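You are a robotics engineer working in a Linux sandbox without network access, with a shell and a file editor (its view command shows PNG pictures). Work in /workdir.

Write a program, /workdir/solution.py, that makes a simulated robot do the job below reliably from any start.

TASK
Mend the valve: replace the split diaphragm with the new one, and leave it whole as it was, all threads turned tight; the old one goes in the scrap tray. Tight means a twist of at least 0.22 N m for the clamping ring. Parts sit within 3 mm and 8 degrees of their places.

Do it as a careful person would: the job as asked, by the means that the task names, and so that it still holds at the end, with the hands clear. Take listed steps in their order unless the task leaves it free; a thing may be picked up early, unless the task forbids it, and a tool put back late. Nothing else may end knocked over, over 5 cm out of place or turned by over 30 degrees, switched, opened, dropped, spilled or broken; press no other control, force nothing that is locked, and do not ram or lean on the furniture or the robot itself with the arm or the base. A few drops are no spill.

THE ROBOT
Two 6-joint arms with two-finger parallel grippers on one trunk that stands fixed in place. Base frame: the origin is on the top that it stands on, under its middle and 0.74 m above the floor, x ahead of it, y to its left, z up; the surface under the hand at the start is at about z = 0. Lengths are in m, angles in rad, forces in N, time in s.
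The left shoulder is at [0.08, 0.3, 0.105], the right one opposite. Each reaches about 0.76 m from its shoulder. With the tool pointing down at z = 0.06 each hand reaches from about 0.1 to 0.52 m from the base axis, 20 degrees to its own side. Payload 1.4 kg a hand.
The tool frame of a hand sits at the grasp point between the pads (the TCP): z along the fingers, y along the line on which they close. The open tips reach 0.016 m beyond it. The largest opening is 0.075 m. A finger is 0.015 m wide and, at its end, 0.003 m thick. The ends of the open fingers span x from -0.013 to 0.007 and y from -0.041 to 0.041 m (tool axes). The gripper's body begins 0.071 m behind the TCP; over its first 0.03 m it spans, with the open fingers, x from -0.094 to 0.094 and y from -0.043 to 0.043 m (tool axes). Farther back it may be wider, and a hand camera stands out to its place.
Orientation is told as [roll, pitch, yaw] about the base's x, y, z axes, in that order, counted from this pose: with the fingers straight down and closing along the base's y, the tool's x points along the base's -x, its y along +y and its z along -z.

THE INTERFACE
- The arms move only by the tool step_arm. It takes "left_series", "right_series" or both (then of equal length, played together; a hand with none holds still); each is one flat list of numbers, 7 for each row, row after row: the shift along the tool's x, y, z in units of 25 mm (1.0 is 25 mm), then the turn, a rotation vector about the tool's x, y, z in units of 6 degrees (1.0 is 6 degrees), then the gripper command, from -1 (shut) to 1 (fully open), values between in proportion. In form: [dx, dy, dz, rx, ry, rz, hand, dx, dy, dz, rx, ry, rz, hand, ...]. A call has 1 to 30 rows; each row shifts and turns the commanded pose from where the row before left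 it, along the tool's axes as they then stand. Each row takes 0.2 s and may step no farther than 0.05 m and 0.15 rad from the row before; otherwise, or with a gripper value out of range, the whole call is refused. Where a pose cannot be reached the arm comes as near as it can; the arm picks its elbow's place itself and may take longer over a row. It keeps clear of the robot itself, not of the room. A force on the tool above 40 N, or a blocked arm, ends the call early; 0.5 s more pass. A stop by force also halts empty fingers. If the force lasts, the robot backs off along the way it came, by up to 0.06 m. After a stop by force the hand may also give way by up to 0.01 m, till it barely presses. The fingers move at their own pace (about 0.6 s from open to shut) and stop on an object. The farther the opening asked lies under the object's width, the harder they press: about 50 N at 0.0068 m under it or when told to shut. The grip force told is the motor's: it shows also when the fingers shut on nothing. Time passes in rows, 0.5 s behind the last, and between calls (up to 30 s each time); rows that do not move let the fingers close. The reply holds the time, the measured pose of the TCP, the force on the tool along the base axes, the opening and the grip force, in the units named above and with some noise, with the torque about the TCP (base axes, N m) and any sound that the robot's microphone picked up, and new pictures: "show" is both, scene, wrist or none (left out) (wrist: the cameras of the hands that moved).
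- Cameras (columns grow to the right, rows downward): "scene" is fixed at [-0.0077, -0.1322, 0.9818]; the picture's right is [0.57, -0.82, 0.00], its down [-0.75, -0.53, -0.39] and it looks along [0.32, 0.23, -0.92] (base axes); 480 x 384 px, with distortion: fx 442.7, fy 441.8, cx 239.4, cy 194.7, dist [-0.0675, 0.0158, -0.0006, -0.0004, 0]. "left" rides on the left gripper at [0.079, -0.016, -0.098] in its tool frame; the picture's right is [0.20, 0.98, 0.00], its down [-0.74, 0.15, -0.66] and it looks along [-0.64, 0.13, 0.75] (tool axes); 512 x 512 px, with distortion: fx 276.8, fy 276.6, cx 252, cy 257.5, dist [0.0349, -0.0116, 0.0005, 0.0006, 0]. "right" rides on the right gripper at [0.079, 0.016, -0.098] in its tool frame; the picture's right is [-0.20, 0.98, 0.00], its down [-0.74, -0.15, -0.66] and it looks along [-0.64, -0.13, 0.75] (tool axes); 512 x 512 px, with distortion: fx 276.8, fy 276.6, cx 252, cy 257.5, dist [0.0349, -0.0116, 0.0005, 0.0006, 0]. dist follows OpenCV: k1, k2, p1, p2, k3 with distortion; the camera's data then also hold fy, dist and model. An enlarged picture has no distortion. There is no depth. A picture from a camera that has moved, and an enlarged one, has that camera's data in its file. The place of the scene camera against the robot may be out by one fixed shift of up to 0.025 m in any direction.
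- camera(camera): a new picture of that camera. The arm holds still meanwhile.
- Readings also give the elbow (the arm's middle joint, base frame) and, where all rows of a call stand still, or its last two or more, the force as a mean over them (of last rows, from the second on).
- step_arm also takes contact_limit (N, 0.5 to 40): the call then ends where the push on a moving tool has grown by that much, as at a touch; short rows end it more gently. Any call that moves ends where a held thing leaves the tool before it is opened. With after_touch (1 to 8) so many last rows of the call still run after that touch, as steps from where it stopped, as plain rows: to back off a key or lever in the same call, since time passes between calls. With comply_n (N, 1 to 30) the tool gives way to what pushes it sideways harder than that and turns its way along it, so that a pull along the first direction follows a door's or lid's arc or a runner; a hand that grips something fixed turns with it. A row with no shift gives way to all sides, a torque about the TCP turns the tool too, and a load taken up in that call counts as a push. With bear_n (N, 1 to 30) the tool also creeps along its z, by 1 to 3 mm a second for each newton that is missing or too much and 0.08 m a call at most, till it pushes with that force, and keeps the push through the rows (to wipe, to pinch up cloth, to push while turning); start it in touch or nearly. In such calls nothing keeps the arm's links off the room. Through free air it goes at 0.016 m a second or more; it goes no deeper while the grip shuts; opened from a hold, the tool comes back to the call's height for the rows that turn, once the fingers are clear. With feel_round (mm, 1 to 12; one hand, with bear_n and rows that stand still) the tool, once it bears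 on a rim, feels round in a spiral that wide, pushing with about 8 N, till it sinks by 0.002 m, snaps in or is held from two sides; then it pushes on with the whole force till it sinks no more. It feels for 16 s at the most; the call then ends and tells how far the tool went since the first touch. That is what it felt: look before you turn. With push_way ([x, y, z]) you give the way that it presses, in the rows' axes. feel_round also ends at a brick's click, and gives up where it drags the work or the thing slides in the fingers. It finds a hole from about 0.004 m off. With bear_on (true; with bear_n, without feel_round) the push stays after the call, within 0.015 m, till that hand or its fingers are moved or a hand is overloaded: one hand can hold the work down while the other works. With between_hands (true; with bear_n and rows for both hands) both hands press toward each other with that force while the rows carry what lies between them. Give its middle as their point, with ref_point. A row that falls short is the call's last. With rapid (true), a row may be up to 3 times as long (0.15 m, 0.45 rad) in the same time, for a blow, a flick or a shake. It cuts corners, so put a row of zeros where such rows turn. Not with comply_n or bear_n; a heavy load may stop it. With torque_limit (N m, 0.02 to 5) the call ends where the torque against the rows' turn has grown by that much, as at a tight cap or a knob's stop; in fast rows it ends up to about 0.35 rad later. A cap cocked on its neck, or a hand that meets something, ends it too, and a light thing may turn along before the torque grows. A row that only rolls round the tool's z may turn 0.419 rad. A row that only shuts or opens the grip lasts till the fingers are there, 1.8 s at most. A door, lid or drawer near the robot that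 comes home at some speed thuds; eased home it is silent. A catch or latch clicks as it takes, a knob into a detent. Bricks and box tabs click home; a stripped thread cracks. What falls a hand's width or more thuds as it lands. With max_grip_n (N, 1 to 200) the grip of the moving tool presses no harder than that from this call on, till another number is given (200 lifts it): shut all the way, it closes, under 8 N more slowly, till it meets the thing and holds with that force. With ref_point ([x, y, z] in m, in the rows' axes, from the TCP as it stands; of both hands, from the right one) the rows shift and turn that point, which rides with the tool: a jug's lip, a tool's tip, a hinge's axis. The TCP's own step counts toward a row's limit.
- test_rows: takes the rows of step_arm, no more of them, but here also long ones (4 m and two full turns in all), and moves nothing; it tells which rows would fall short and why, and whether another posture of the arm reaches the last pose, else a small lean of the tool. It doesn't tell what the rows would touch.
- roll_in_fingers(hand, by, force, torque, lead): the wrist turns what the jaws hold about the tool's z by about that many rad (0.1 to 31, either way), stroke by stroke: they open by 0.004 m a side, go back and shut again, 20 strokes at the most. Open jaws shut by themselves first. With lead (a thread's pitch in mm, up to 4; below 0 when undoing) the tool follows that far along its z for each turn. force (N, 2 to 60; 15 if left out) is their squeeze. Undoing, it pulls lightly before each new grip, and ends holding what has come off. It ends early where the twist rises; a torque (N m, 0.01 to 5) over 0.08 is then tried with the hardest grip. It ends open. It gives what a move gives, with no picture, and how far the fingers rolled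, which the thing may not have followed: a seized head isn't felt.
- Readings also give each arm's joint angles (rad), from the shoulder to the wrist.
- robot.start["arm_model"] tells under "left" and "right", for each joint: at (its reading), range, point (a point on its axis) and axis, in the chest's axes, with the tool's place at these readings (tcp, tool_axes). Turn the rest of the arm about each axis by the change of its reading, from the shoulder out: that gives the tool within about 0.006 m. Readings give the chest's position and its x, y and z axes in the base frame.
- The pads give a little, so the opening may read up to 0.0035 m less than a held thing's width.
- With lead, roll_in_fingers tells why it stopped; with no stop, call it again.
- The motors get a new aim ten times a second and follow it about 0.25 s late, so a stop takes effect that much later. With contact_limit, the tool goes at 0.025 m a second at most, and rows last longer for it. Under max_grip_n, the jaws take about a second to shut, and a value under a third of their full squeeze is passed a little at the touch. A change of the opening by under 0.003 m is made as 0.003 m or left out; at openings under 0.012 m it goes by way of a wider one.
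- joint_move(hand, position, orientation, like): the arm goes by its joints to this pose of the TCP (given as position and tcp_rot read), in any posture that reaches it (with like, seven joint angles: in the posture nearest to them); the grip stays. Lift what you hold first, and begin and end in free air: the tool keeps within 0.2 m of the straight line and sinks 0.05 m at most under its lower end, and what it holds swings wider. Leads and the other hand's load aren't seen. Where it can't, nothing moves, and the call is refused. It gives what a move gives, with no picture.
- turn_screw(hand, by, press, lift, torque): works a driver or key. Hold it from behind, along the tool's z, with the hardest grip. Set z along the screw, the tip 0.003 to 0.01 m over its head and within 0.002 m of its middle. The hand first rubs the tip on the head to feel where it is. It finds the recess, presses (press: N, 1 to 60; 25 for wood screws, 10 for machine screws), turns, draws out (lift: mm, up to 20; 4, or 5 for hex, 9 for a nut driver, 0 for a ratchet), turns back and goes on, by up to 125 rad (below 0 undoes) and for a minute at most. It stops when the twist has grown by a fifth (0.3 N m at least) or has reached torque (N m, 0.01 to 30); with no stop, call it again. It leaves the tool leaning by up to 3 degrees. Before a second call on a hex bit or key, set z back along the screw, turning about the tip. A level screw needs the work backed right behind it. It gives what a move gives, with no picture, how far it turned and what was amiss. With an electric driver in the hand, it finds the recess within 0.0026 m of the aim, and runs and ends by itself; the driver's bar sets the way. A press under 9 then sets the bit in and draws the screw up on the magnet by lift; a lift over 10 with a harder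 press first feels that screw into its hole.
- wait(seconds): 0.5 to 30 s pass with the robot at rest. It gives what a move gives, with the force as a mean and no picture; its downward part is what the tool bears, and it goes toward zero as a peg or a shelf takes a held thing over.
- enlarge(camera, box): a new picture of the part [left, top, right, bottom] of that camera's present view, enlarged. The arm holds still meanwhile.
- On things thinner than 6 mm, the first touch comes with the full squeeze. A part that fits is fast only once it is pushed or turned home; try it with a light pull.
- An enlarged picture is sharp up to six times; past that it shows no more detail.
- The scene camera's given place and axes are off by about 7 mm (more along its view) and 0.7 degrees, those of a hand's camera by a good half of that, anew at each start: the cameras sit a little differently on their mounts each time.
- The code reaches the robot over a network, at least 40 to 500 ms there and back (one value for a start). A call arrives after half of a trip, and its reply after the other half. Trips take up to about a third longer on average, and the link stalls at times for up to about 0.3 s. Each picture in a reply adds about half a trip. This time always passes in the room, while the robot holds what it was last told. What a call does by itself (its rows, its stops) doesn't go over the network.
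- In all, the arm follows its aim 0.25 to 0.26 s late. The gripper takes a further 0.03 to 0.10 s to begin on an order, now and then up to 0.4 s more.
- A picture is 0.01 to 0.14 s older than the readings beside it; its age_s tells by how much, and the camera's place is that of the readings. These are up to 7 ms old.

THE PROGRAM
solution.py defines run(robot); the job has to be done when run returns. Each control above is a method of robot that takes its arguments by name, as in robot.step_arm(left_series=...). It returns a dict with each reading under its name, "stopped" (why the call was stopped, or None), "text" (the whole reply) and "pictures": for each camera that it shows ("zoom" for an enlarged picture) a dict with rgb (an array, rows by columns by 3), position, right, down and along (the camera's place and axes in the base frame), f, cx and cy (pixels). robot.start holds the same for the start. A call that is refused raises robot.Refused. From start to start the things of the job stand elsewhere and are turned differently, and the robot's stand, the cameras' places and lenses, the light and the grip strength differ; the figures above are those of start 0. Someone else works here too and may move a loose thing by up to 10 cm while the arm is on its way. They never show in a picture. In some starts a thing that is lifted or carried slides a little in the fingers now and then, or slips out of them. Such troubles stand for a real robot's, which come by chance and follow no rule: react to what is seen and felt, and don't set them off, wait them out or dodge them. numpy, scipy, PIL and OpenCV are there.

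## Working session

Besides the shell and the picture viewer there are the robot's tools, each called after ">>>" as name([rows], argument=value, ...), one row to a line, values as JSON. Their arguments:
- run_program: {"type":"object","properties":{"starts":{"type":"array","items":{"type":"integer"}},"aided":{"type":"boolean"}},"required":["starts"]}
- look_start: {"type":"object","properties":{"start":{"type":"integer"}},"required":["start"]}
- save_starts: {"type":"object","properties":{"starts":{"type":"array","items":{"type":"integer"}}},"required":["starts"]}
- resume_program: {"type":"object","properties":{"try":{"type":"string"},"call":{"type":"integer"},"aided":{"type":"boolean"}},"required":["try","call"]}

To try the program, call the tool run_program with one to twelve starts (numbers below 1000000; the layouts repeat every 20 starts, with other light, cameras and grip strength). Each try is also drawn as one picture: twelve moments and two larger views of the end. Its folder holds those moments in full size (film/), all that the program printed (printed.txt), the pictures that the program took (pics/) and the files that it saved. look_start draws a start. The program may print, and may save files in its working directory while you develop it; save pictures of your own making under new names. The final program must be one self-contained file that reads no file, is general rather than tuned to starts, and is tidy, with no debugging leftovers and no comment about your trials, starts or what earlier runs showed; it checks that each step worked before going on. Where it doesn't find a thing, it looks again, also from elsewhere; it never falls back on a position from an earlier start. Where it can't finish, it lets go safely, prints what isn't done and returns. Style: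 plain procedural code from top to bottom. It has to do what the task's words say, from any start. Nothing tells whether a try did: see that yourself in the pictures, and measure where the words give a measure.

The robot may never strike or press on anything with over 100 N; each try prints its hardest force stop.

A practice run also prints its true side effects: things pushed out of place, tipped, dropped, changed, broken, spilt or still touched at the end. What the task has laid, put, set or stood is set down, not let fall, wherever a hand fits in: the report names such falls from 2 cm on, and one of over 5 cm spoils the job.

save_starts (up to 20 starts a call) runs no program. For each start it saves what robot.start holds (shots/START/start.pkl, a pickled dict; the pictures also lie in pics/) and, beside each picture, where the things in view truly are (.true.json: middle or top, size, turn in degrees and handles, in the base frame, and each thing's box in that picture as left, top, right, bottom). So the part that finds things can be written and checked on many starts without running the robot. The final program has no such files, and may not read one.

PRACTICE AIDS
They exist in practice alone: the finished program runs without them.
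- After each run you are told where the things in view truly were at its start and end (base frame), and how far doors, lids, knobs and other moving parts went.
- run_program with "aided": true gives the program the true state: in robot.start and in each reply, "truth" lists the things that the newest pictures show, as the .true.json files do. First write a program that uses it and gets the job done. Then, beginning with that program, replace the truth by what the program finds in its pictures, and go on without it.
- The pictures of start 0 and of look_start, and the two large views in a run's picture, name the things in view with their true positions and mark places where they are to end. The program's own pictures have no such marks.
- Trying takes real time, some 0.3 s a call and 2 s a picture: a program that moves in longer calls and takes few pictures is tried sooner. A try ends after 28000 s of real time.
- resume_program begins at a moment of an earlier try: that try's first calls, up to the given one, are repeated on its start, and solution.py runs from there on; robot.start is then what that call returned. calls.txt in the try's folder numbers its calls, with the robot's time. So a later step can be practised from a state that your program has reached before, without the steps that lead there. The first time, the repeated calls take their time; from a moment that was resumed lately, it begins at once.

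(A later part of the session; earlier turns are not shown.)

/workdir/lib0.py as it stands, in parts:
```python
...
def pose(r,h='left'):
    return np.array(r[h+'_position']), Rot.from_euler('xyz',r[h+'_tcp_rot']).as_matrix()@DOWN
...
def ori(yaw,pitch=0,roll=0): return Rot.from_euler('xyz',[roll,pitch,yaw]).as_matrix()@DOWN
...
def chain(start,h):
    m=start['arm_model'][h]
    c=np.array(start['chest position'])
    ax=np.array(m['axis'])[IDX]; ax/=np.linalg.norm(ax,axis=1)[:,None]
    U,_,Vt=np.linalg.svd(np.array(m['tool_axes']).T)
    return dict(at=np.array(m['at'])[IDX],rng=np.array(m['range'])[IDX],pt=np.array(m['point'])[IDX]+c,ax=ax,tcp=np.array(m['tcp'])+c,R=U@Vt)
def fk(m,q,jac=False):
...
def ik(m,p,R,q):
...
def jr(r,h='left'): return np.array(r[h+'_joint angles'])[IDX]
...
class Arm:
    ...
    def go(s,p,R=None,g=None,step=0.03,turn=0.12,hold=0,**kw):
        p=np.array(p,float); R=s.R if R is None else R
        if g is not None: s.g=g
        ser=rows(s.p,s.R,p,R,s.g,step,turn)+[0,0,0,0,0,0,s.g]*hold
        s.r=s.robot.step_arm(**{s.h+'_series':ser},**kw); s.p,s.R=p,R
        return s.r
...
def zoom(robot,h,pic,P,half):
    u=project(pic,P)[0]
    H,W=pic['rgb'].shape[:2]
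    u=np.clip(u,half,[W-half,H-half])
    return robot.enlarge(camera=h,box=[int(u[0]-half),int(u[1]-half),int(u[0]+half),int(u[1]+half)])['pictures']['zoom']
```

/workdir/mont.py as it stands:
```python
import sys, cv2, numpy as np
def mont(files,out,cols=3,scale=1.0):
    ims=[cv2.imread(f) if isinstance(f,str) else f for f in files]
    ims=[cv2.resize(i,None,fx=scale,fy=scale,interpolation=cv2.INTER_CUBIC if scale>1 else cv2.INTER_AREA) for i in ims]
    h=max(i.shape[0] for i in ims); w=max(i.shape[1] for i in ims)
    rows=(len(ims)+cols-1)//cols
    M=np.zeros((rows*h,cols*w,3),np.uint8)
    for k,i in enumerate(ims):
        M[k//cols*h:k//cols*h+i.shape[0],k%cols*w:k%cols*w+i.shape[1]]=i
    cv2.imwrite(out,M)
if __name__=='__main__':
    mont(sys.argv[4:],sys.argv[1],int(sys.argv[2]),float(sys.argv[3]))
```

View /workdir/v/a.png

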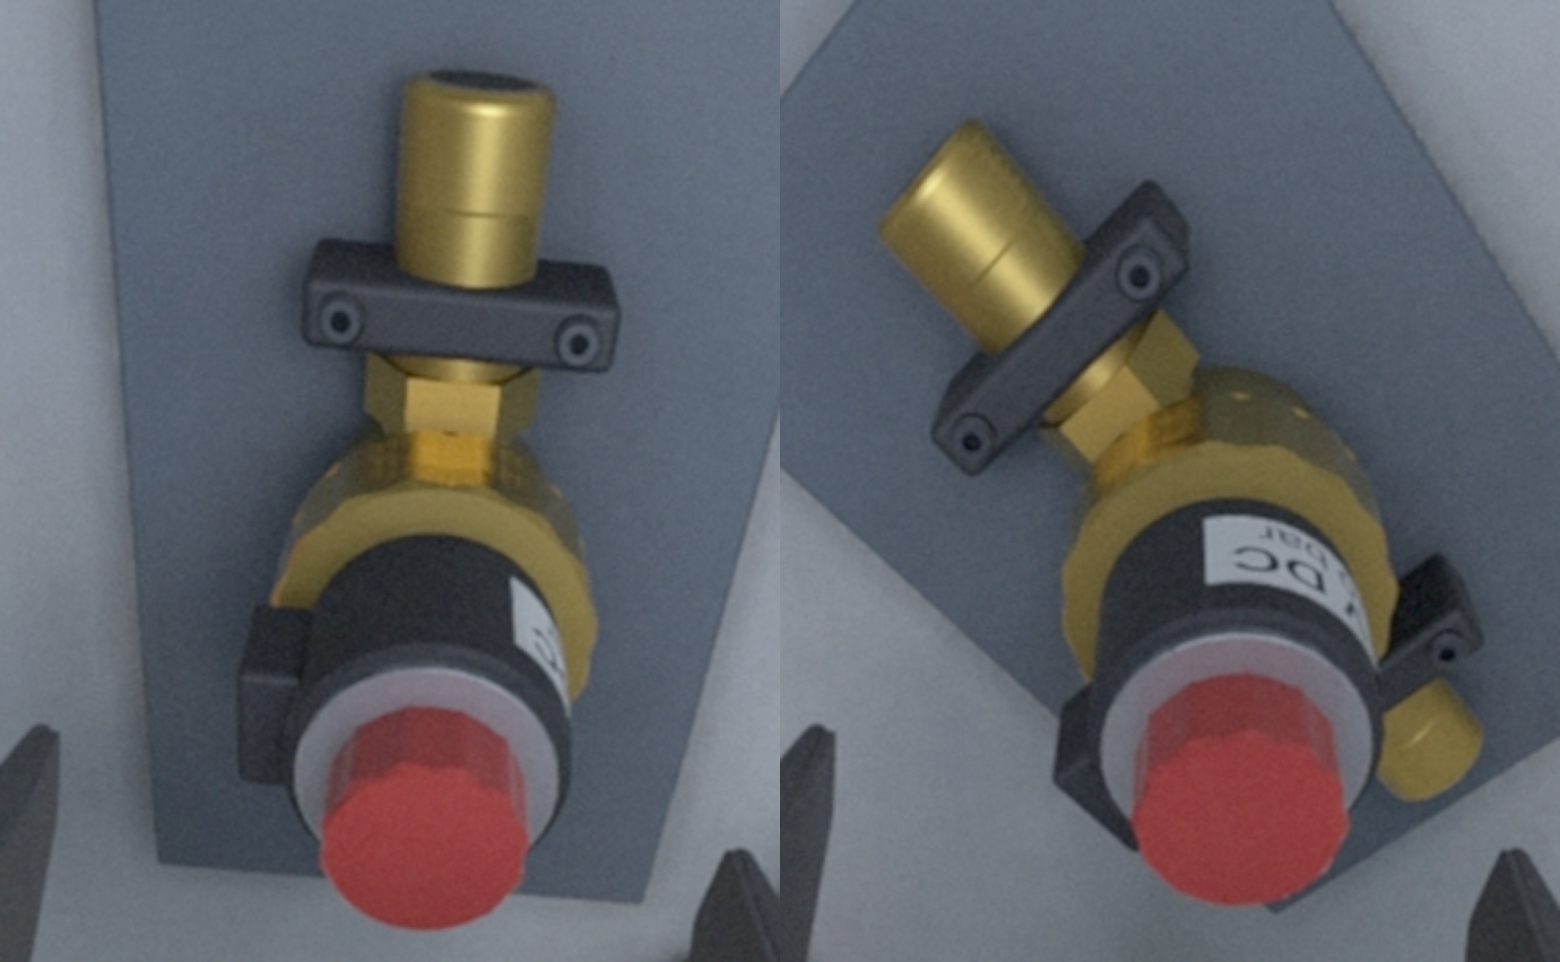

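```bash
cd /workdir; cat > vis.py <<'EOF'
import numpy as np, cv2
from scipy.spatial.transform import Rotation
def frame(R=None,p=(0,0,0)):
    T=np.eye(4); T[:3,3]=p
    if R is not None: T[:3,:3]=R
    return T
def turn(v): return Rotation.from_rotvec(v).as_matrix()
def apply(T,P): return np.asarray(P)@T[:3,:3].T+T[:3,3]
inv=np.linalg.inv
def camera_pose(pic):
    U,_,Vt=np.linalg.svd(np.array([pic['right'],pic['down'],pic['along']]).T)
    return frame(U@Vt,pic['position'])
def pixels(pic,X):
    x,y=X[...,0]/X[...,2],X[...,1]/X[...,2]
    if 'dist' in pic:
        k1,k2,p1,p2,k3=pic['dist'];r2=np.minimum(x*x+y*y,2.5);k=1+k1*r2+k2*r2*r2+k3*r2**3
        x,y=x*k+2*p1*x*y+p2*(r2+2*x*x),y*k+p1*(r2+2*y*y)+2*p2*x*y
    return np.stack([pic['f']*x+pic['cx'],pic.get('fy',pic['f'])*y+pic['cy']],-1)
def balanced(pic):
    if 'img' not in pic:
        im=pic['rgb'].astype(np.float32)
        px=im[::4,::4].reshape(-1,3); l=px.mean(1)
        px=px[(l>np.percentile(l,50))]
        ch=px/px.sum(1,keepdims=True)
        g=np.median(px[np.abs(ch-np.median(ch,0)).sum(1)<0.05],0)
        pic['img']=im/g
    return pic['img']
CH=dict(dark=[-1/3,-1/3,-1/3],light=[1/3,1/3,1/3],brass=[.6,.4,-1],red=[1,-.5,-.5],blue=[-.8,-.2,1],any=[0,0,0])
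def sample(img,uv):
    s=uv.shape[:-1]; uv=uv.reshape(s[0],-1,2).astype(np.float32)
    return cv2.remap(img,uv[...,0],uv[...,1],cv2.INTER_LINEAR,borderMode=cv2.BORDER_REPLICATE).reshape(*s,-1)
def hidden(P,eye,solids):
    out=np.zeros(len(P),bool)
    for kind,F,dims in solids:
        A=apply(inv(F),P); d=apply(inv(F),eye)-A
        d=np.where(np.abs(d)<1e-9,1e-9,d)
        if kind=='cyl':
            r,z0,z1=dims; r-=3e-4;z0+=3e-4;z1-=3e-4
            a=(d[:,:2]**2).sum(1);b=(A[:,:2]*d[:,:2]).sum(1);c=(A[:,:2]**2).sum(1)-r*r
            s=np.sqrt(np.maximum(b*b-a*c,0))
            t=np.sort([(z0-A[:,2])/d[:,2],(z1-A[:,2])/d[:,2]],0)
            lo=np.maximum((-b-s)/a,t[0]);hi=np.minimum((-b+s)/a,t[1])
        else:
            t=np.sort([(np.array(dims[0])+3e-4-A)/d,(np.array(dims[1])-3e-4-A)/d],0)
            lo=t[0].max(1);hi=t[1].min(1)
        out|=np.minimum(hi,1)>np.maximum(lo,0)
    return out
I4=np.eye(4)
def contours(edges,eye,gap=0.002):
    """points, tangents, inward points, channel, index"""
    out=[]
    for k,(kind,F,dims,ch) in enumerate(edges):
        e=apply(inv(F),eye)
        if kind=='side':
            hx,hy,z0,z1=dims
            y=np.linspace(-1,1,int(hy/gap))*(hy-0.004)
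            P=np.c_[y*0+hx,y,y*0+(z1 if e[0]<hx else z0)]
            T=P*0+[0,1,0];N=P*0+[-1,0,0]
        elif kind=='limb':
            r,z0,z1=dims
            a0=np.arctan2(e[1],e[0]);da=np.arccos(min(1,r/np.hypot(*e[:2])))
            z=np.linspace(z0,z1,max(2,int((z1-z0)/gap*1.5)))
            a=np.r_[z*0+a0+da,z*0+a0-da]
            N=-np.c_[np.cos(a),np.sin(a),a*0];P=-r*N+np.r_[z,z][:,None]*[0,0,1];T=P*0+[0,0,1]
        else:
            r,z=dims
            a=np.linspace(0,2*np.pi,max(10,int(2*np.pi*r/gap*1.5)),endpoint=False)
            N=-np.c_[np.cos(a),np.sin(a),a*0];P=-r*N+[0,0,z];T=np.c_[-np.sin(a),np.cos(a),a*0]
            facing=((P-e)*N).sum(1)>0
            keep={'rim':a>-1,'far':~facing,'near':facing}[kind]
            P,T,N=P[keep],T[keep],N[keep]
        out.append((apply(F,P),T@F[:3,:3].T,N@F[:3,:3].T,np.tile(CH[ch],(len(P),1)),np.full(len(P),k)))
    return [np.concatenate(x) for x in zip(*out)]
def find_edges(pic,X,Xt,Xn,ch,reach,mask=None):
    u=pixels(pic,X);t=pixels(pic,X+1e-4*Xt)-u;t/=np.linalg.norm(t,axis=1,keepdims=True)+1e-12
    n=np.c_[-t[:,1],t[:,0]];n*=np.sign(((pixels(pic,X+1e-4*Xn)-u)*n).sum(1))[:,None]
    s=np.arange(-reach-3,reach+3.01,0.5)
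    uv=u[:,None,None]+s[None,:,None,None]*n[:,None,None]+np.array([-2,-1,0,1,2.])[None,None,:,None]*t[:,None,None]
    prof=sample(balanced(pic),uv).mean(2)
    k=np.arange(-6,7)*.5;w=k*np.exp(-k*k/2/1.0**2);w/=np.abs(w).sum()/2
    g=np.lib.stride_tricks.sliding_window_view(prof,13,axis=1)@w
    resp=np.where(np.abs(ch).sum(1)[:,None]>0,(g*ch[:,None]).sum(2),np.linalg.norm(g,axis=2)/1.7)
    H,W=pic['rgb'].shape[:2]
    ok=(u>4).all(1)&(u<[W-5,H-5]).all(1)&(X[:,2]>0.02)
    return u,n,s[6:-6],resp,ok
def pick(s,resp,sigma,least=0.02):
    peak=np.zeros_like(resp,bool);peak[:,1:-1]=(resp[:,1:-1]>resp[:,:-2])&(resp[:,1:-1]>=resp[:,2:])&(resp[:,1:-1]>least)
    sc=np.where(peak,np.sqrt(np.maximum(resp,0))*np.exp(-s**2/2/sigma**2),0)
    i=np.clip(sc.argmax(1),1,len(s)-2);j=np.arange(len(i))
    a,b,c=resp[j,i-1],resp[j,i],resp[j,i+1]
    return s[i]+0.25*(a-c)/np.minimum(a-2*b+c,-1e-9)*peak[j,i],np.where(peak[j,i],b,0)
def matches(pic,T,edges,solids,reach,blocked=None):
    eye=inv(T)[:3,3]
    P,Tn,N,ch,idx=contours(edges,eye)
    v=~hidden(P,eye,solids)
    if blocked is not None: v&=~blocked(apply(T,P))
    P,Tn,N,ch,idx=P[v],Tn[v],N[v],ch[v],idx[v]
    u,n,s,resp,ok=find_edges(pic,apply(T,P),Tn@T[:3,:3].T,N@T[:3,:3].T,ch,reach)
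    d,st=pick(s,resp,reach*0.6)
    return P[ok],u[ok],n[ok],d[ok],st[ok],idx[ok]
def fit(pics,T,edges,solids,sig,reaches=(12,8,5,3,3),blocked=None,pivot=(0,0,0)):
    T0=T.copy();x=np.zeros(6);pivot=np.array(pivot,float)
    def at(x): return T0@frame(None,pivot+x[:3])@frame(turn(x[3:]))@frame(None,-pivot)
    W0=np.diag(1/np.array(sig,float)**2)
    for reach in reaches:
        T=at(x);Js=[];ds=[];ws=[]
        for pic in pics:
            P,u,n,d,st,idx=matches(pic,T,edges,solids,reach,blocked)
            Js.append(np.stack([((pixels(pic,apply(at(x+e*1e-5),P))-u)*n).sum(1)/1e-5 for e in np.eye(6)],1));ds.append(d);ws.append(np.minimum(st/0.08,1))
        J,d,w0=np.vstack(Js),np.concatenate(ds),np.concatenate(ws)
        dx=np.zeros(6)
        for c in np.geomspace(reach,max(0.7,reach/6),6):
            w=w0/(1+((d-J@dx)/c)**2)**2
            H=J.T@(J*w[:,None])+W0
            dx=np.linalg.solve(H,J.T@(w*d)-W0@x)
        x=x+dx
    res=d-J@dx;good=(np.abs(res)<1.5)&(w0>0)
    return at(x),good.mean() if len(d) else 0,np.sqrt(np.mean(res[good]**2)),np.sqrt(np.diag(inv(H)))
def draw(pic,T,edges,solids,blocked=None,scale=2,im=None,reach=4):
    if im is None:
        im=(255*np.clip(balanced(pic)*0.62,0,1)**0.8)[...,::-1].astype(np.uint8)
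        im=cv2.resize(im,None,fx=scale,fy=scale,interpolation=cv2.INTER_CUBIC)
    P,u,n,d,st,idx=matches(pic,T,edges,solids,reach,blocked)
    for a,b,c,e in zip(u,n,d,st):
        f=lambda p:tuple(np.int32(((p+.5)*scale-.5)*16))
        cv2.circle(im,f(a),16,(0,255,0) if e>0 and abs(c)<1.5 else (0,0,255),-1,cv2.LINE_AA,4)
    return im
RZ=lambda a:frame(turn([0,0,a]))
def valve_model(p):
    PX=[frame(turn([0,s*np.pi/2,0]),[0,0,p['pz']]) for s in(1,-1)]
    edges=[('side',RZ(k*np.pi/2),((p['hx'],p['hy']) if k%2==0 else (p['hy'],p['hx']))+(p['z0'],p['z1']),'dark') for k in range(4)]
    edges+=[('limb',F,(p['pr'],0.052,0.063),'brass') for F in PX]
    edges+=[('rim',frame(None,[sx*p['sx'],sy*p['sy'],0]),(p['sr'],p['sz']),'dark') for sx in(1,-1) for sy in (1,-1)]
    solids=[('cyl',F,(p['pr'],0,0.068)) for F in PX]+[('box',RZ(a),([.035,-.022,0],[.045,.022,p['sz']-.002])) for a in(0,np.pi)]
    edges+=[('far',I4,(p['cr'],0.111),'red'),('limb',I4,(p['cr'],0.099,0.11),'red'),('near',I4,(p['cr'],p['cz']),'red'),('near',I4,(p['rr'],p['rz']),'brass'),('limb',I4,(p['rr'],.041,.057),'brass'),('rim',I4,(p['wr'],p['wz']),'light')]
    solids+=[('cyl',I4,(p['cr'],.097,.111)),('cyl',I4,(.019,.059,.0955)),('cyl',I4,(p['rr'],.039,.059)),('box',I4,([-.01,0,.06],[.01,.027,.09]))]
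    return edges,solids
P0=dict(hx=.085,hy=.055,z0=0.0,z1=.008,pz=.022,pr=.0105,sx=.04,sy=.0165,sz=.038,sr=.0014,cr=.0127,cz=.097,rr=.0247,rz=.039,wr=.017,wz=.096)
EOF
cat > t2.py <<'EOF'
from lib0 import *
from vis import *
from mont import mont
D=pickle.load(open('runs/005_start0/D.pkl','rb'))[:14]
TV=frame(turn([0,0,np.radians(-145)]),[0.198,0.054,0])
edges,solids=valve_model(P0)
def fingers(X):
    u=X[:,:2]/X[:,2:]*276.8+[252,257.5]
    return ((u[:,1]>198)&(u[:,0]<182))|((u[:,1]>226)&(u[:,0]>312))
Ts=[];ims=[]
for h,r,pic,z in D:
    T=inv(camera_pose(pic))@TV
    e0=[edges[i] for i in (0,1,2,3,4,5,10,11,12,13)]
    T,g,rms,sd=fit([pic],T,e0,solids,[.02]*3+[.1]*3,(22,16,12,8,5),fingers)
    T,g,rms,sd=fit([z],T,edges,solids,[.02]*3+[.1]*3,(6,4,3),fingers)
    print(g,rms,sd*1000);Ts.append(T)
    ims.append(draw(z,T,edges,solids,fingers,1))
mont(ims[:12],'v/a.png',4,1.0)
pickle.dump(Ts,open('Ts.pkl','wb'))
EOF
python3 t2.py
```

```text
0.5914786967418546 0.6494433315217515 [0.0723 0.0741 0.1941 0.9771 1.0649 1.0381]
0.5824742268041238 0.6804244164606713 [0.0711 0.0675 0.1714 0.9448 0.9915 1.0197]
0.6804407713498623 0.6796297267570715 [0.0625 0.0621 0.1784 1.1708 0.996  1.14  ]
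0.6657142857142857 0.6864654677968414 [0.0779 0.0799 0.1916 1.1313 1.0464 1.346 ]
0.4404432132963989 0.6699312402729296 [0.0766 0.059  0.1951 1.4652 1.4008 1.2717]
0.6746987951807228 0.6269091475743884 [0.1424 0.0598 0.2354 0.8572 1.0399 1.4288]
0.5824742268041238 0.6990251621031801 [0.0718 0.0694 0.1731 0.9374 0.9705 1.031 ]
0.5860215053763441 0.7358168044382739 [0.0971 0.1734 0.2567 1.509  1.3159 2.067 ]
0.5748031496062992 0.692360669367074 [0.117  0.0717 0.2304 0.918  1.1119 0.9951]
0.6475195822454308 0.6168725741308827 [0.0675 0.0584 0.1757 0.8658 0.8822 1.0576]
0.6167146974063401 0.6494186089115966 [0.0735 0.1263 0.1861 0.9206 0.9615 1.4817]
0.5876288659793815 0.7364322688084299 [0.0785 0.0698 0.1691 0.9172 1.0315 0.8969]
0.5994897959183674 0.7026896224759485 [0.0792 0.0676 0.1708 0.9018 1.0001 0.9531]
0.5862944162436549 0.7058740287891931 [0.0765 0.0673 0.1646 0.8623 0.9071 0.9361]
```

View /workdir/v/a.png

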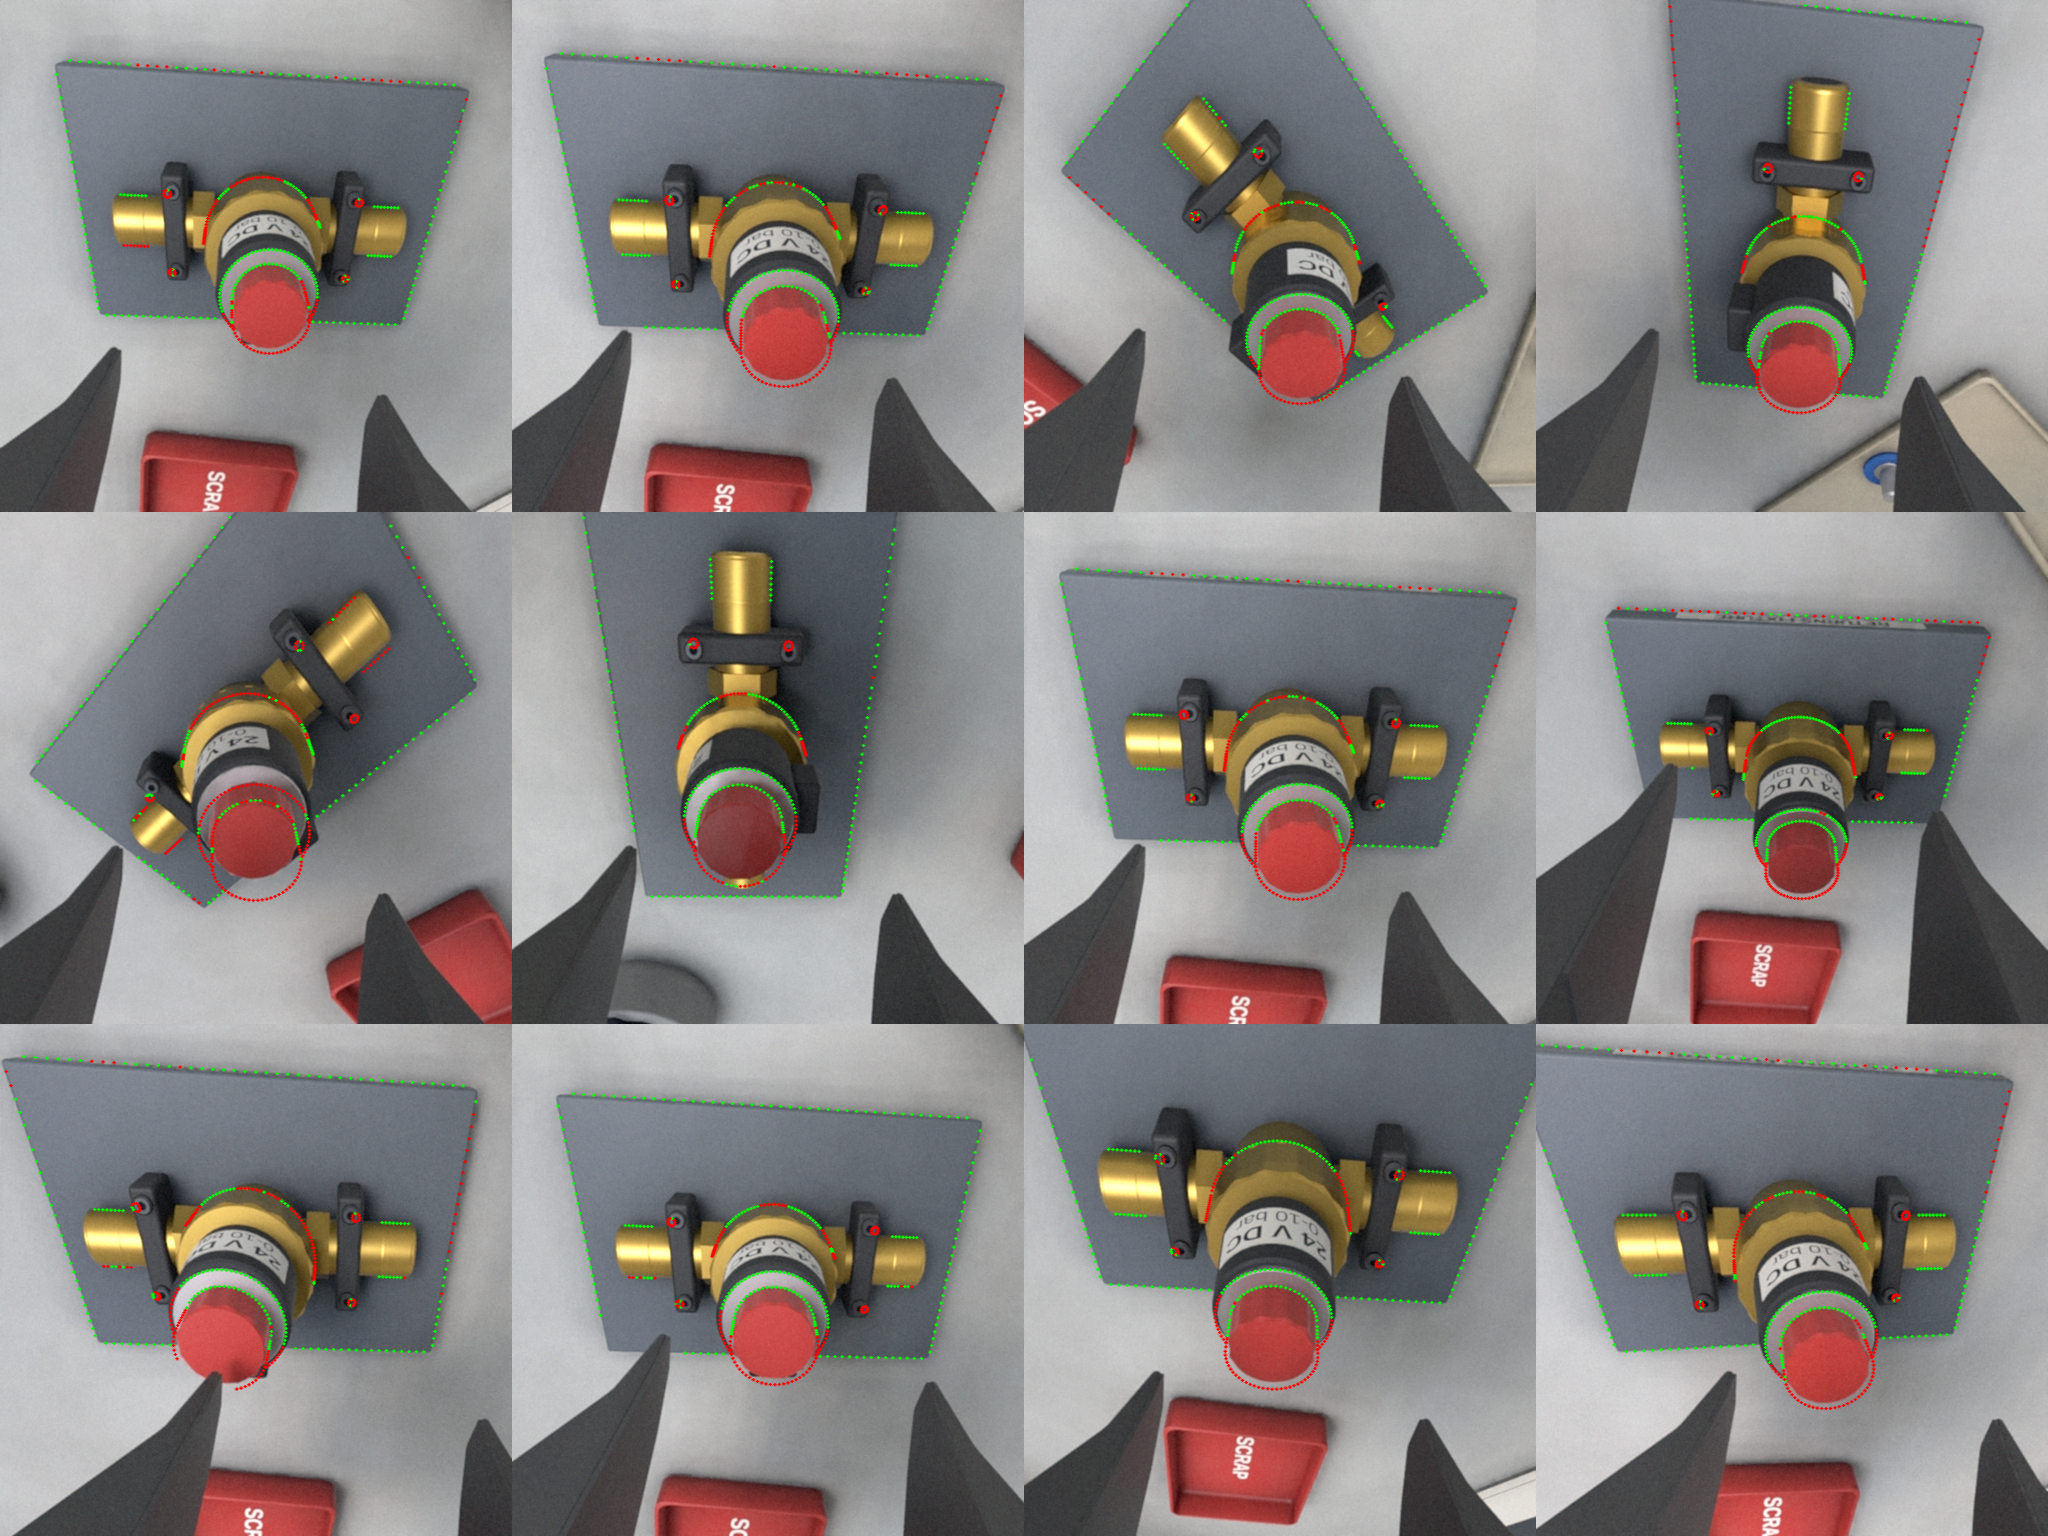

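```bash
cd /workdir; cat > bundle.py <<'EOF'
from vis import *
from scipy.spatial import cKDTree
def dist(pic,T,edges,obs,idx):
    P,Tn,N,ch,k=contours(edges,inv(T)[:3,3],gap=0.0007)
    X=apply(T,P);u=pixels(pic,X);t=pixels(pic,X+1e-4*Tn@T[:3,:3].T)-u;t/=np.linalg.norm(t,axis=1,keepdims=True)+1e-12
    n=np.c_[-t[:,1],t[:,0]];n*=np.sign(((pixels(pic,X+1e-4*N@T[:3,:3].T)-u)*n).sum(1))[:,None]
    _,j=cKDTree(np.c_[u,k*1000.]).query(np.c_[obs,idx*1000.])
    return ((obs-u[j])*n[j]).sum(1)
def bundle(views,p,free,reaches=(8,6,4,3,3),psig=0.003,verbose=True):
    """views: dicts pic,T,model(p)->(edges,solids),blocked, sig"""
    p=dict(p);p0=dict(p)
    for reach in reaches:
        Js=[];ds=[];ws=[];n=len(free)+6*len(views);stat={}
        for vi,v in enumerate(views):
            e,s=v['model'](p)
            P,u,nn,d,st,idx=matches(v['pic'],v['T'],e,s,reach,v.get('blocked'))
            ok=st>0;obs=(u+d[:,None]*nn)[ok];idx=idx[ok]
            r0=dist(v['pic'],v['T'],e,obs,idx);J=np.zeros((len(r0),n))
            for a,k in enumerate(free):
                q=dict(p);q[k]+=1e-5;e2=v['model'](q)[0]
                J[:,a]=np.clip((r0-dist(v['pic'],v['T'],e2,obs,idx))/1e-5,-2e4,2e4)
            for a in range(6):
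                x=np.eye(6)[a]*1e-5
                J[:,len(free)+6*vi+a]=np.clip((r0-dist(v['pic'],v['T']@frame(turn(x[3:]),x[:3]),e,obs,idx))/1e-5,-2e4,2e4)
            Js.append(J);ds.append(r0);ws.append(np.minimum(st[ok]/.08,1))
        J,d,w0=np.vstack(Js),np.concatenate(ds),np.concatenate(ws)
        W0=np.diag(np.r_[[1/psig**2]*len(free),np.concatenate([1/np.array(v.get('sig',[.01]*3+[.1]*3))**2 for v in views])]);dx=np.zeros(n)
        for c in np.geomspace(reach,max(.8,reach/4),6):
            w=w0/(1+((d-J@dx)/c)**2)**2;H=J.T@(J*w[:,None])+W0
            dx=np.linalg.solve(H,J.T@(w*d))
        for a,k in enumerate(free): p[k]+=dx[a]
        for vi,v in enumerate(views):
            x=dx[len(free)+6*vi:][:6];v['T']=v['T']@frame(turn(x[3:]),x[:3])
        res=d-J@dx
    sd=np.sqrt(np.diag(inv(H)))
    if verbose: print('inl',(np.abs(res)<1.5).mean(),'med',np.median(np.abs(res)),{k:(round(p[k]*1000,2),round(sd[a]*1000,2)) for a,k in enumerate(free)})
    return p
EOF
cat > t3.py <<'EOF'
from lib0 import *
from bundle import *
from mont import mont
np.set_printoptions(legacy='1.25')
D=pickle.load(open('runs/005_start0/D.pkl','rb'))[:14]
Ts=pickle.load(open('Ts.pkl','rb'))
TV=frame(turn([0,0,np.radians(-145)]),[0.198,0.054,0])
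def fingers(X):
    u=X[:,:2]/X[:,2:]*276.8+[252,257.5]
    return ((u[:,1]>198)&(u[:,0]<182))|((u[:,1]>226)&(u[:,0]>312))
def model(p):
    e,s=valve_model(p); e[10]=('far',I4,(p['cr'],p['ct']),'red'); return e,s
p=dict(P0,ct=.110,sx=.039,sz=.039)
views=[dict(pic=d[3],T=T,model=model,blocked=fingers) for i,(d,T) in enumerate(zip(D,Ts)) if i!=4]
p=bundle(views,p,['hy','z1','pz','pr','sx','sy','sz','sr','cr','cz','ct','rr','rz','wr','wz'],(8,6,5,4,4,3,3,3))
e,s=model(p)
T=views[3]['T']@inv(views[3]['T'])@inv(camera_pose(D[4][2]))@camera_pose(D[5][2])@views[4]['T']
T=fit([D[4][3]],T,e,s,[.02]*3+[.1]*3,(20,14,10,6,4,3),fingers)[0]
views.insert(4,dict(pic=D[4][3],T=T))
mont([draw(v['pic'],v['T'],e,s,fingers,1.5) for v in views[1:7]],'v/a.png',3,1.0)
pickle.dump([v['T'] for v in views],open('Ts2.pkl','wb'))
CAM=frame(np.linalg.qr(np.array([[.2,.98,0],[-.74,.15,-.66],[-.64,.13,.75]]).T)[0],[.079,-.016,-.098])
for d,v in zip(D,views):
    p_,R_=pose(d[1]);Tt=frame(R_,p_);Tc=camera_pose(d[2])
    Ttrue=TV@inv(v['T'])@inv(Tc)@Tt
    print(jr(d[1]),np.round((Ttrue[:3,3]-p_)*1000,1),np.round(np.degrees(Rot.from_matrix(Ttrue[:3,:3]@R_.T).as_rotvec()),2))
EOF
time python3 t3.py
```

```text
inl 0.9354430379746835 med 0.15961955785006113 {'hy': (55.06, 0.04), 'z1': (9.0, 0.6), 'pz': (20.25, 0.49), 'pr': (10.33, 0.02), 'sx': (38.54, 0.05), 'sy': (17.03, 0.03), 'sz': (35.4, 0.49), 'sr': (1.26, 0.01), 'cr': (12.59, 0.04), 'cz': (94.64, 3.0), 'ct': (103.93, 0.82), 'rr': (24.53, 0.04), 'rz': (33.36, 0.5), 'wr': (17.19, 3.0), 'wz': (92.93, 3.0)}
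[ 1.059  0.218  1.443  1.484  1.569 -0.002] [-2.7 -6.2 -5.5] [-0.4  -2.83 -2.79]
[1.061 0.213 1.56  1.377 1.569 0.   ] [-2.3 -5.8 -5.6] [-0.4  -2.85 -2.8 ]
[0.962 0.166 1.613 1.37  1.569 0.7  ] [-4.7 -4.3 -5.7] [-0.46 -2.93 -2.95]
[0.906 0.049 1.738 1.356 1.569 1.443] [-6.3 -5.8 -5. ] [-0.36 -2.99 -2.92]
[ 1.159  0.166  1.613  1.368  1.571 -0.702] [-1.3 -8.8 -4.5] [-0.44 -2.71 -2.77]
[ 1.215  0.052  1.738  1.358  1.571 -1.442] [ -2.7 -11.   -3. ] [-0.71 -2.98 -2.76]
[ 1.061  0.206  1.562  1.375  1.571 -0.002] [-2.9 -6.  -5.5] [-0.39 -2.83 -2.88]
[ 1.054  0.035  1.735  1.375  1.571 -0.009] [-2.  -5.3 -5.1] [-0.55 -2.9  -2.81]
[ 0.925  0.229  1.513  1.4    1.571 -0.134] [-2.  -5.6 -4.6] [-0.19 -2.85 -2.91]
[ 1.019  0.325  1.424  1.522  1.574 -0.04 ] [-1.5 -7.2 -6.5] [-0.78 -2.67 -3.01]
[ 1.011 -0.023  1.784  1.129  1.559 -0.042] [-2.6 -4.2 -3.1] [-0.07 -3.16 -2.47]
[1.121 0.154 1.614 1.326 1.773 0.065] [-3.5 -6.1 -3.5] [-0.1  -2.6  -2.58]
[ 0.918  0.169  1.595  1.346  1.367 -0.141] [-1.4 -4.3 -6.2] [-0.5  -3.24 -2.94]
[ 1.012  0.161  1.611  1.312  1.566 -0.047] [-1.7 -4.9 -4.9] [-0.28 -2.8  -2.7 ]
real	0m4.559s
user	0m5.505s
sys	0m0.128s
```

View /workdir/v/a.png

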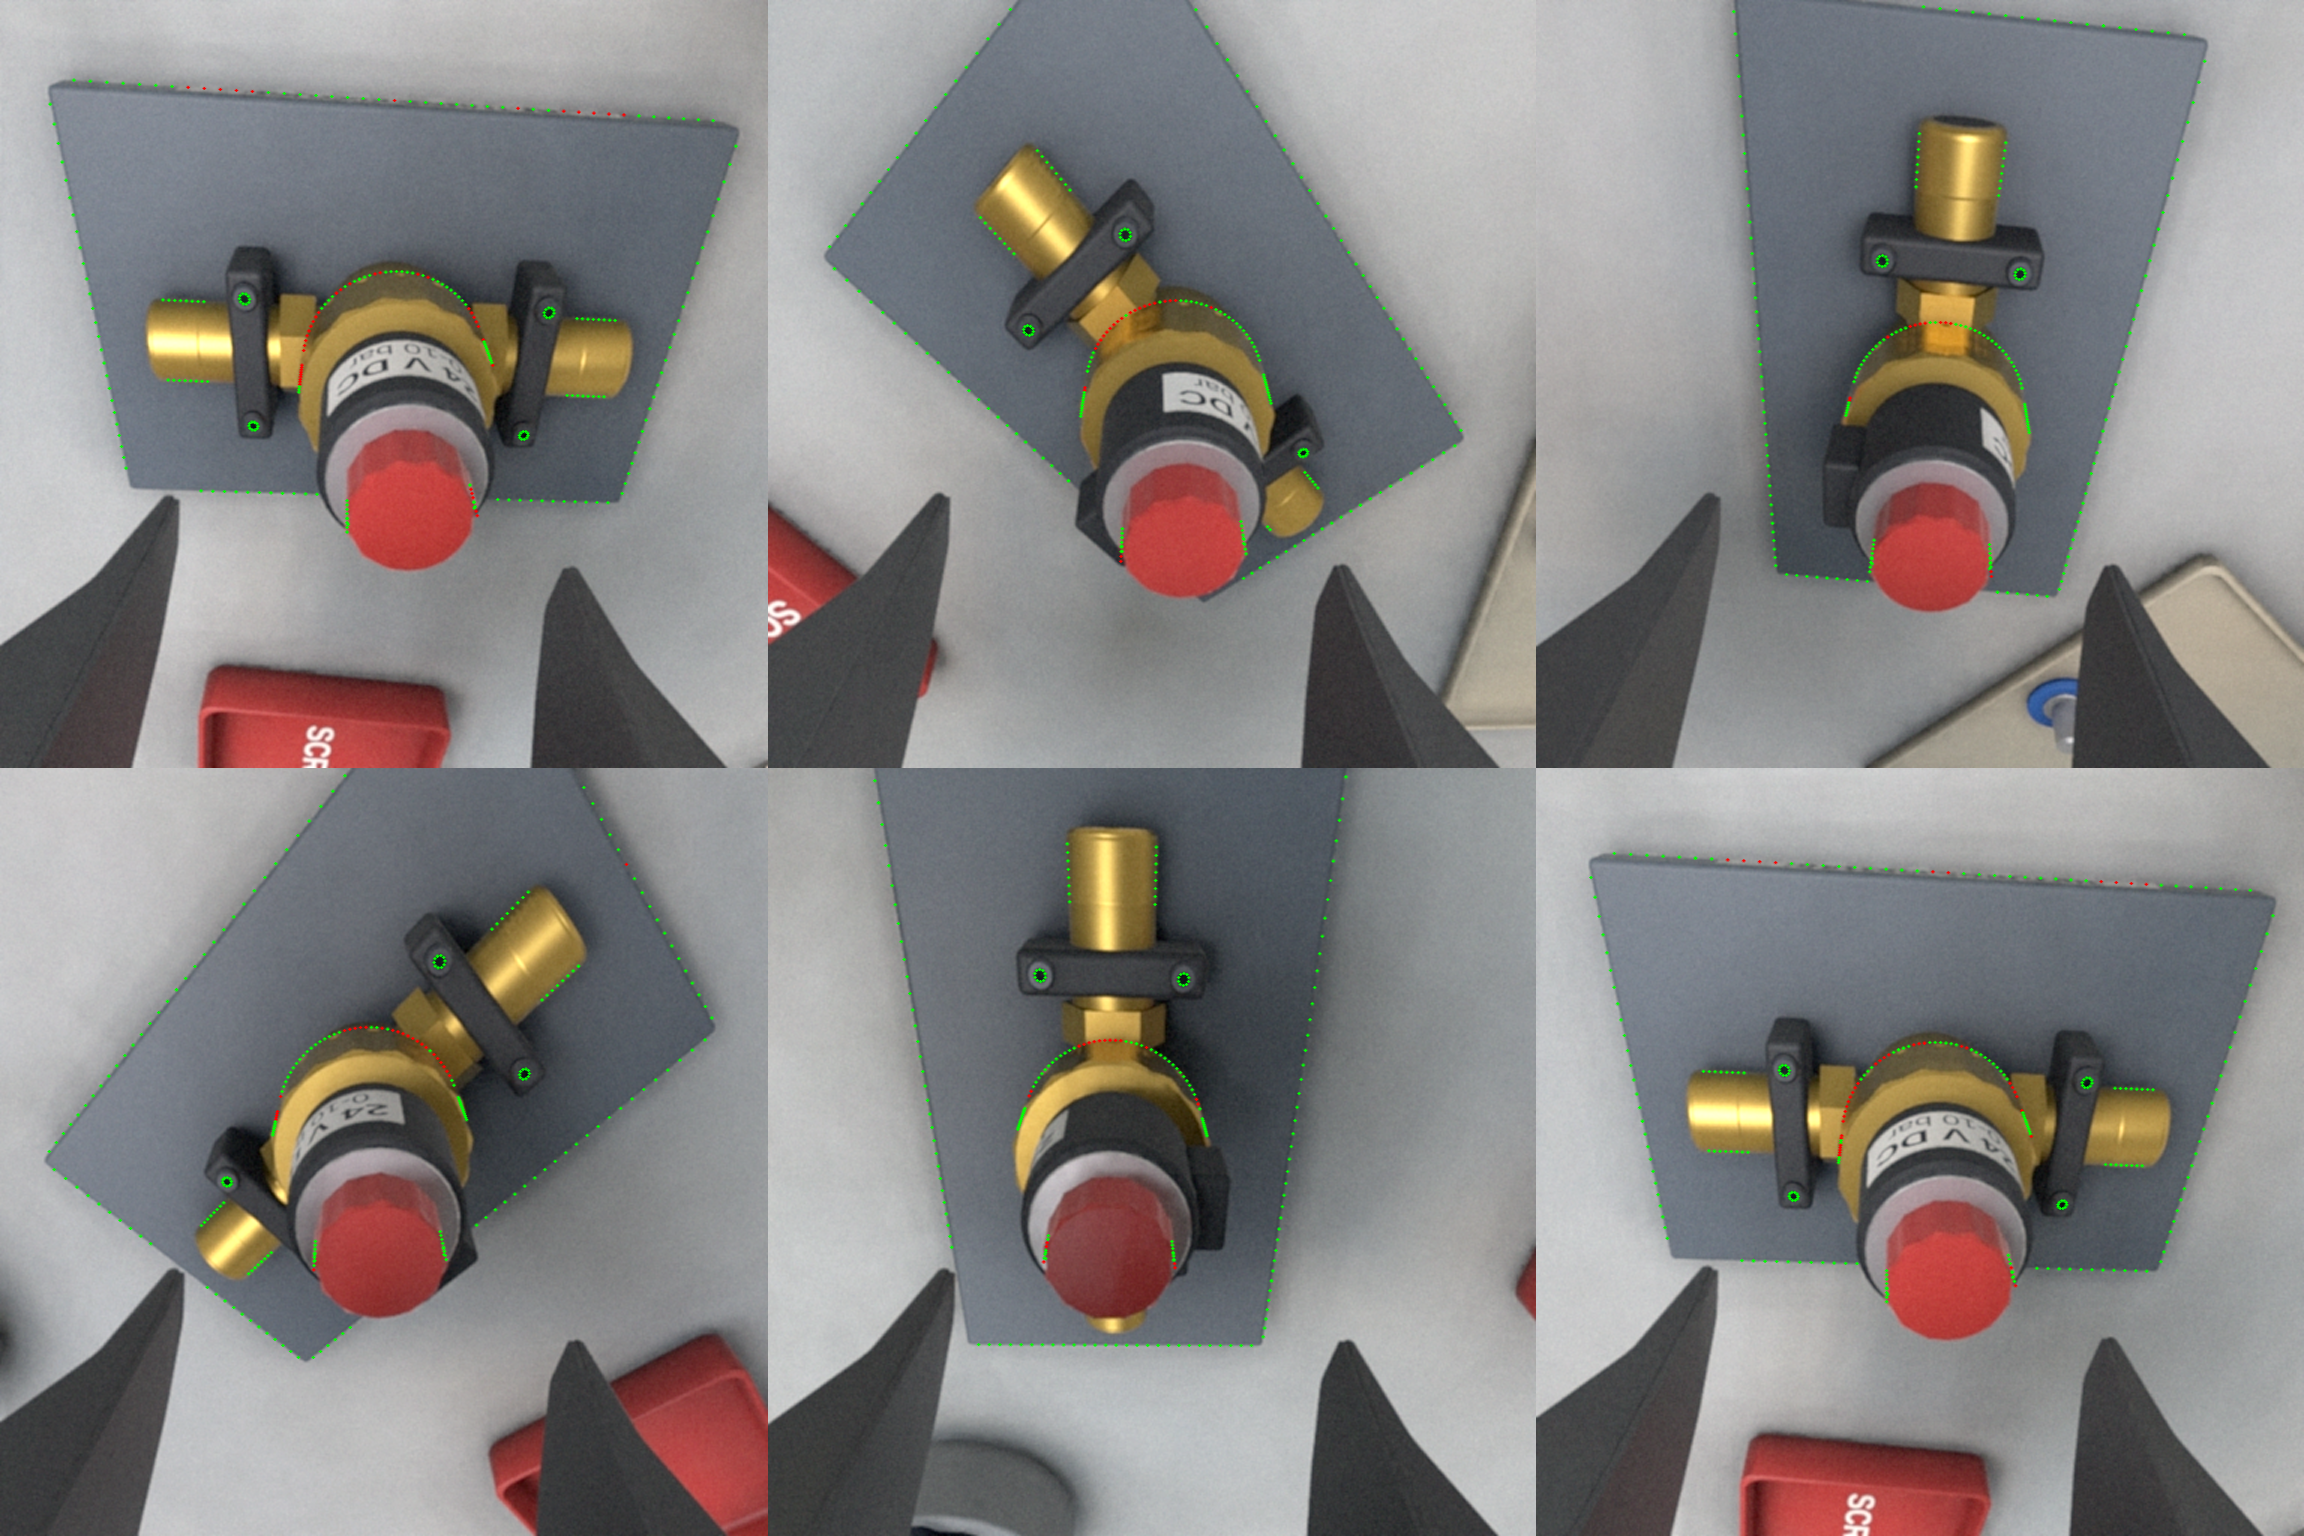

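```bash
cd /workdir; cat > t3.py <<'EOF'
from lib0 import *
from bundle import *
from mont import mont
from scipy.optimize import least_squares
np.set_printoptions(legacy='1.25')
D=pickle.load(open('runs/005_start0/D.pkl','rb'))[:14]
Ts=pickle.load(open('Ts2.pkl','rb'))
TV=frame(turn([0,0,np.radians(-145)]),[0.198,0.054,0])
def fingers(X):
    u=X[:,:2]/X[:,2:]*276.8+[252,257.5]
    return ((u[:,1]>198)&(u[:,0]<182))|((u[:,1]>226)&(u[:,0]>312))
def model(p):
    e,s=valve_model(p); s[4]=('cyl',I4,(p['cr'],p['cz'],.111));s[5]=('cyl',I4,(.018,.06,p['wz']-.0005));s[6]=('cyl',I4,(.024,p['rz'],.059)); return e,s
sh=.005
p=dict(P0,hy=.055,z1=.009+sh,z0=.003,pz=.02025+sh,pr=.01033,sx=.03854,sy=.017,sz=.0354+sh,sr=.00126,cr=.0126,rz=.0385)
views=[dict(pic=d[3],T=T@frame(None,[0,0,-sh]),model=model,blocked=fingers) for i,(d,T) in enumerate(zip(D,Ts))]
p=bundle(views,p,['hy','z0','z1','pz','pr','sx','sy','sz','sr','cr','cz','rr','rz','wr','wz'],(8,6,5,4,4,3,3,3,3,3))
e,s=model(p)
m=chain(pickle.load(open('shots/0/start.pkl','rb')),'left')
Tc_true=[TV@inv(v['T']) for v in views]
def X(x): return frame(turn(x[3:6]),x[:3])
def err(A,B):
    E=inv(A)@B; tip=np.array([0,-.02,.135])
    return np.r_[(apply(E,tip)-tip)*1000,Rot.from_matrix(E[:3,:3]).as_rotvec()*100]
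Tt=[frame(*pose(d[1])[::-1]) for d in D];Tc=[camera_pose(d[2]) for d in D]
M=np.mean([inv(a)@b for a,b in zip(Tt,Tc)],0);U,_,Vt=np.linalg.svd(M[:3,:3]);M[:3,:3]=U@Vt;print(M)
src={'tcp':Tt,'cam':[c@inv(M) for c in Tc],'joints':[frame(*fk(m,jr(d[1]))[::-1]) for d in D]}
for name,S in src.items():
    def fa(x): return [frame(turn(x[3:6])@t[:3,:3],t[:3,3]+x[:3])@X(x[6:12])@M for t in S]
    Q=[ik(m,t[:3,3],t[:3,:3],jr(d[1])) for t,d in zip(S,D)]
    def fb(x): return [X(x[12:18])@frame(*fk(m,q+x[:6])[::-1])@X(x[6:12])@M for q in Q]
    for f,n,pr in ((fa,12,[30]*12),(fb,18,[3]*6+[30]*6+[1000,1000,300,1000,1000,30])):
        r=least_squares(lambda x:np.r_[np.concatenate([err(a,b) for a,b in zip(f(x),Tc_true)]),x*np.array(pr)*.2],np.zeros(n))
        print(name,f.__name__,np.round(r.x*1000,1),'rms',np.sqrt((r.fun[:84].reshape(-1,6)**2).mean(0)))
EOF
time python3 t3.py
```

```text
inl 0.9563888322804157 med 0.1713655580858697 {'hy': (55.05, 0.03), 'z0': (5.39, 0.44), 'z1': (14.51, 0.2), 'pz': (25.77, 0.12), 'pr': (10.32, 0.02), 'sx': (38.54, 0.04), 'sy': (17.03, 0.03), 'sz': (40.92, 0.1), 'sr': (1.26, 0.01), 'cr': (12.59, 0.03), 'cz': (98.36, 0.11), 'rr': (24.49, 0.04), 'rz': (38.66, 0.21), 'wr': (17.12, 0.03), 'wz': (96.76, 0.07)}
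[[ 0.2022 -0.7387 -0.643   0.0778]
 [ 0.9793  0.1532  0.1321 -0.0168]
 [ 0.0009 -0.6564  0.7544 -0.0987]
 [ 0.      0.      0.      1.    ]]
tcp fa [ -4.7  -9.1  -5.1 -10.1 -48.8 -12.5   1.3   3.9  -5.7  -1.9   1.2  36.6] rms [0.4509 0.6964 0.6783 0.2472 0.2162 0.239 ]
tcp fb [ 42.   -0.4  13.8 -49.1  32.5 -33.2   2.4   1.6  -3.8  -0.6   3.7   0.3  -0.7  -3.4   0.2   2.6  -3.9  25.2] rms [0.4053 0.3299 0.3633 0.2706 0.1469 0.1749]
cam fa [ -4.6  -7.9  -5.9  -9.6 -49.8 -14.4   0.5   3.4  -6.5  -1.1   1.3  34.7] rms [0.4251 0.7674 0.7046 0.2487 0.213  0.2189]
cam fb [ 43.8   1.3  12.  -48.8  34.4 -33.8   1.5   1.   -4.5   0.5   3.6   0.3  -0.5  -2.2  -0.4   2.2  -3.4  27.7] rms [0.3663 0.2935 0.3988 0.2612 0.1245 0.1628]
joints fa [ -5.   -8.8  -4.7  -9.4 -47.7 -15.5   1.1   4.   -5.2  -2.5   0.2  33.7] rms [0.421  0.6918 0.7264 0.2633 0.2078 0.2202]
joints fb [ 41.4  -1.5  18.6 -51.4  32.3 -35.2   2.1   1.6  -3.4  -0.8   2.4   0.3  -0.7  -3.8   1.5   2.6  -3.7  26.7] rms [0.3922 0.3941 0.4187 0.2756 0.1357 0.1289]
real	0m7.052s
user	0m8.142s
sys	0m0.153s
```

```bash
cd /workdir; cat > solution.py <<'EOF'
import sys; sys.path.insert(0,'/workdir')
from lib0 import *
def run(robot):
    L=Arm(robot,'left');Rr=Arm(robot,'right')
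    D=[]
    L.go([0.3,0.35,0.13],ori(0.8),hold=3)
    for g in [1,0.3,-0.3,-0.75,-1]:
        r=L.go(L.p,g=g,hold=5)
        D.append((r['left_width'],robot.enlarge(camera='left',box=[136,150,376,390])['pictures']['zoom'],robot.enlarge(camera='left',box=[200,170,300,270])['pictures']['zoom'] if g<-.5 else None))
    pickle.dump(D,open('F.pkl','wb'))
    L.go([0.3,0.3,0.17],ori(0),g=1)
    L.go([0.3,0.12,0.17],ori(-1.0))
    L.go([0.3,0.12,0.21],ori(-1.57,-0.6),hold=3)
    E=[]
    for y,pi,ro in [(0,0,0),(0.8,0,0),(1.57,0,0)]:
        Rr.go([0.33,-0.09,0.15],ori(y,pi,ro),hold=4)
        pic=robot.camera(camera='left')['pictures']['left']
        z=zoom(robot,'left',pic,np.array(Rr.r['right_position'])+[0,0,0.025],70)
        E.append((Rr.r,z))
    pickle.dump(E,open('E.pkl','wb'))
EOF
```

```text
(no output)
```

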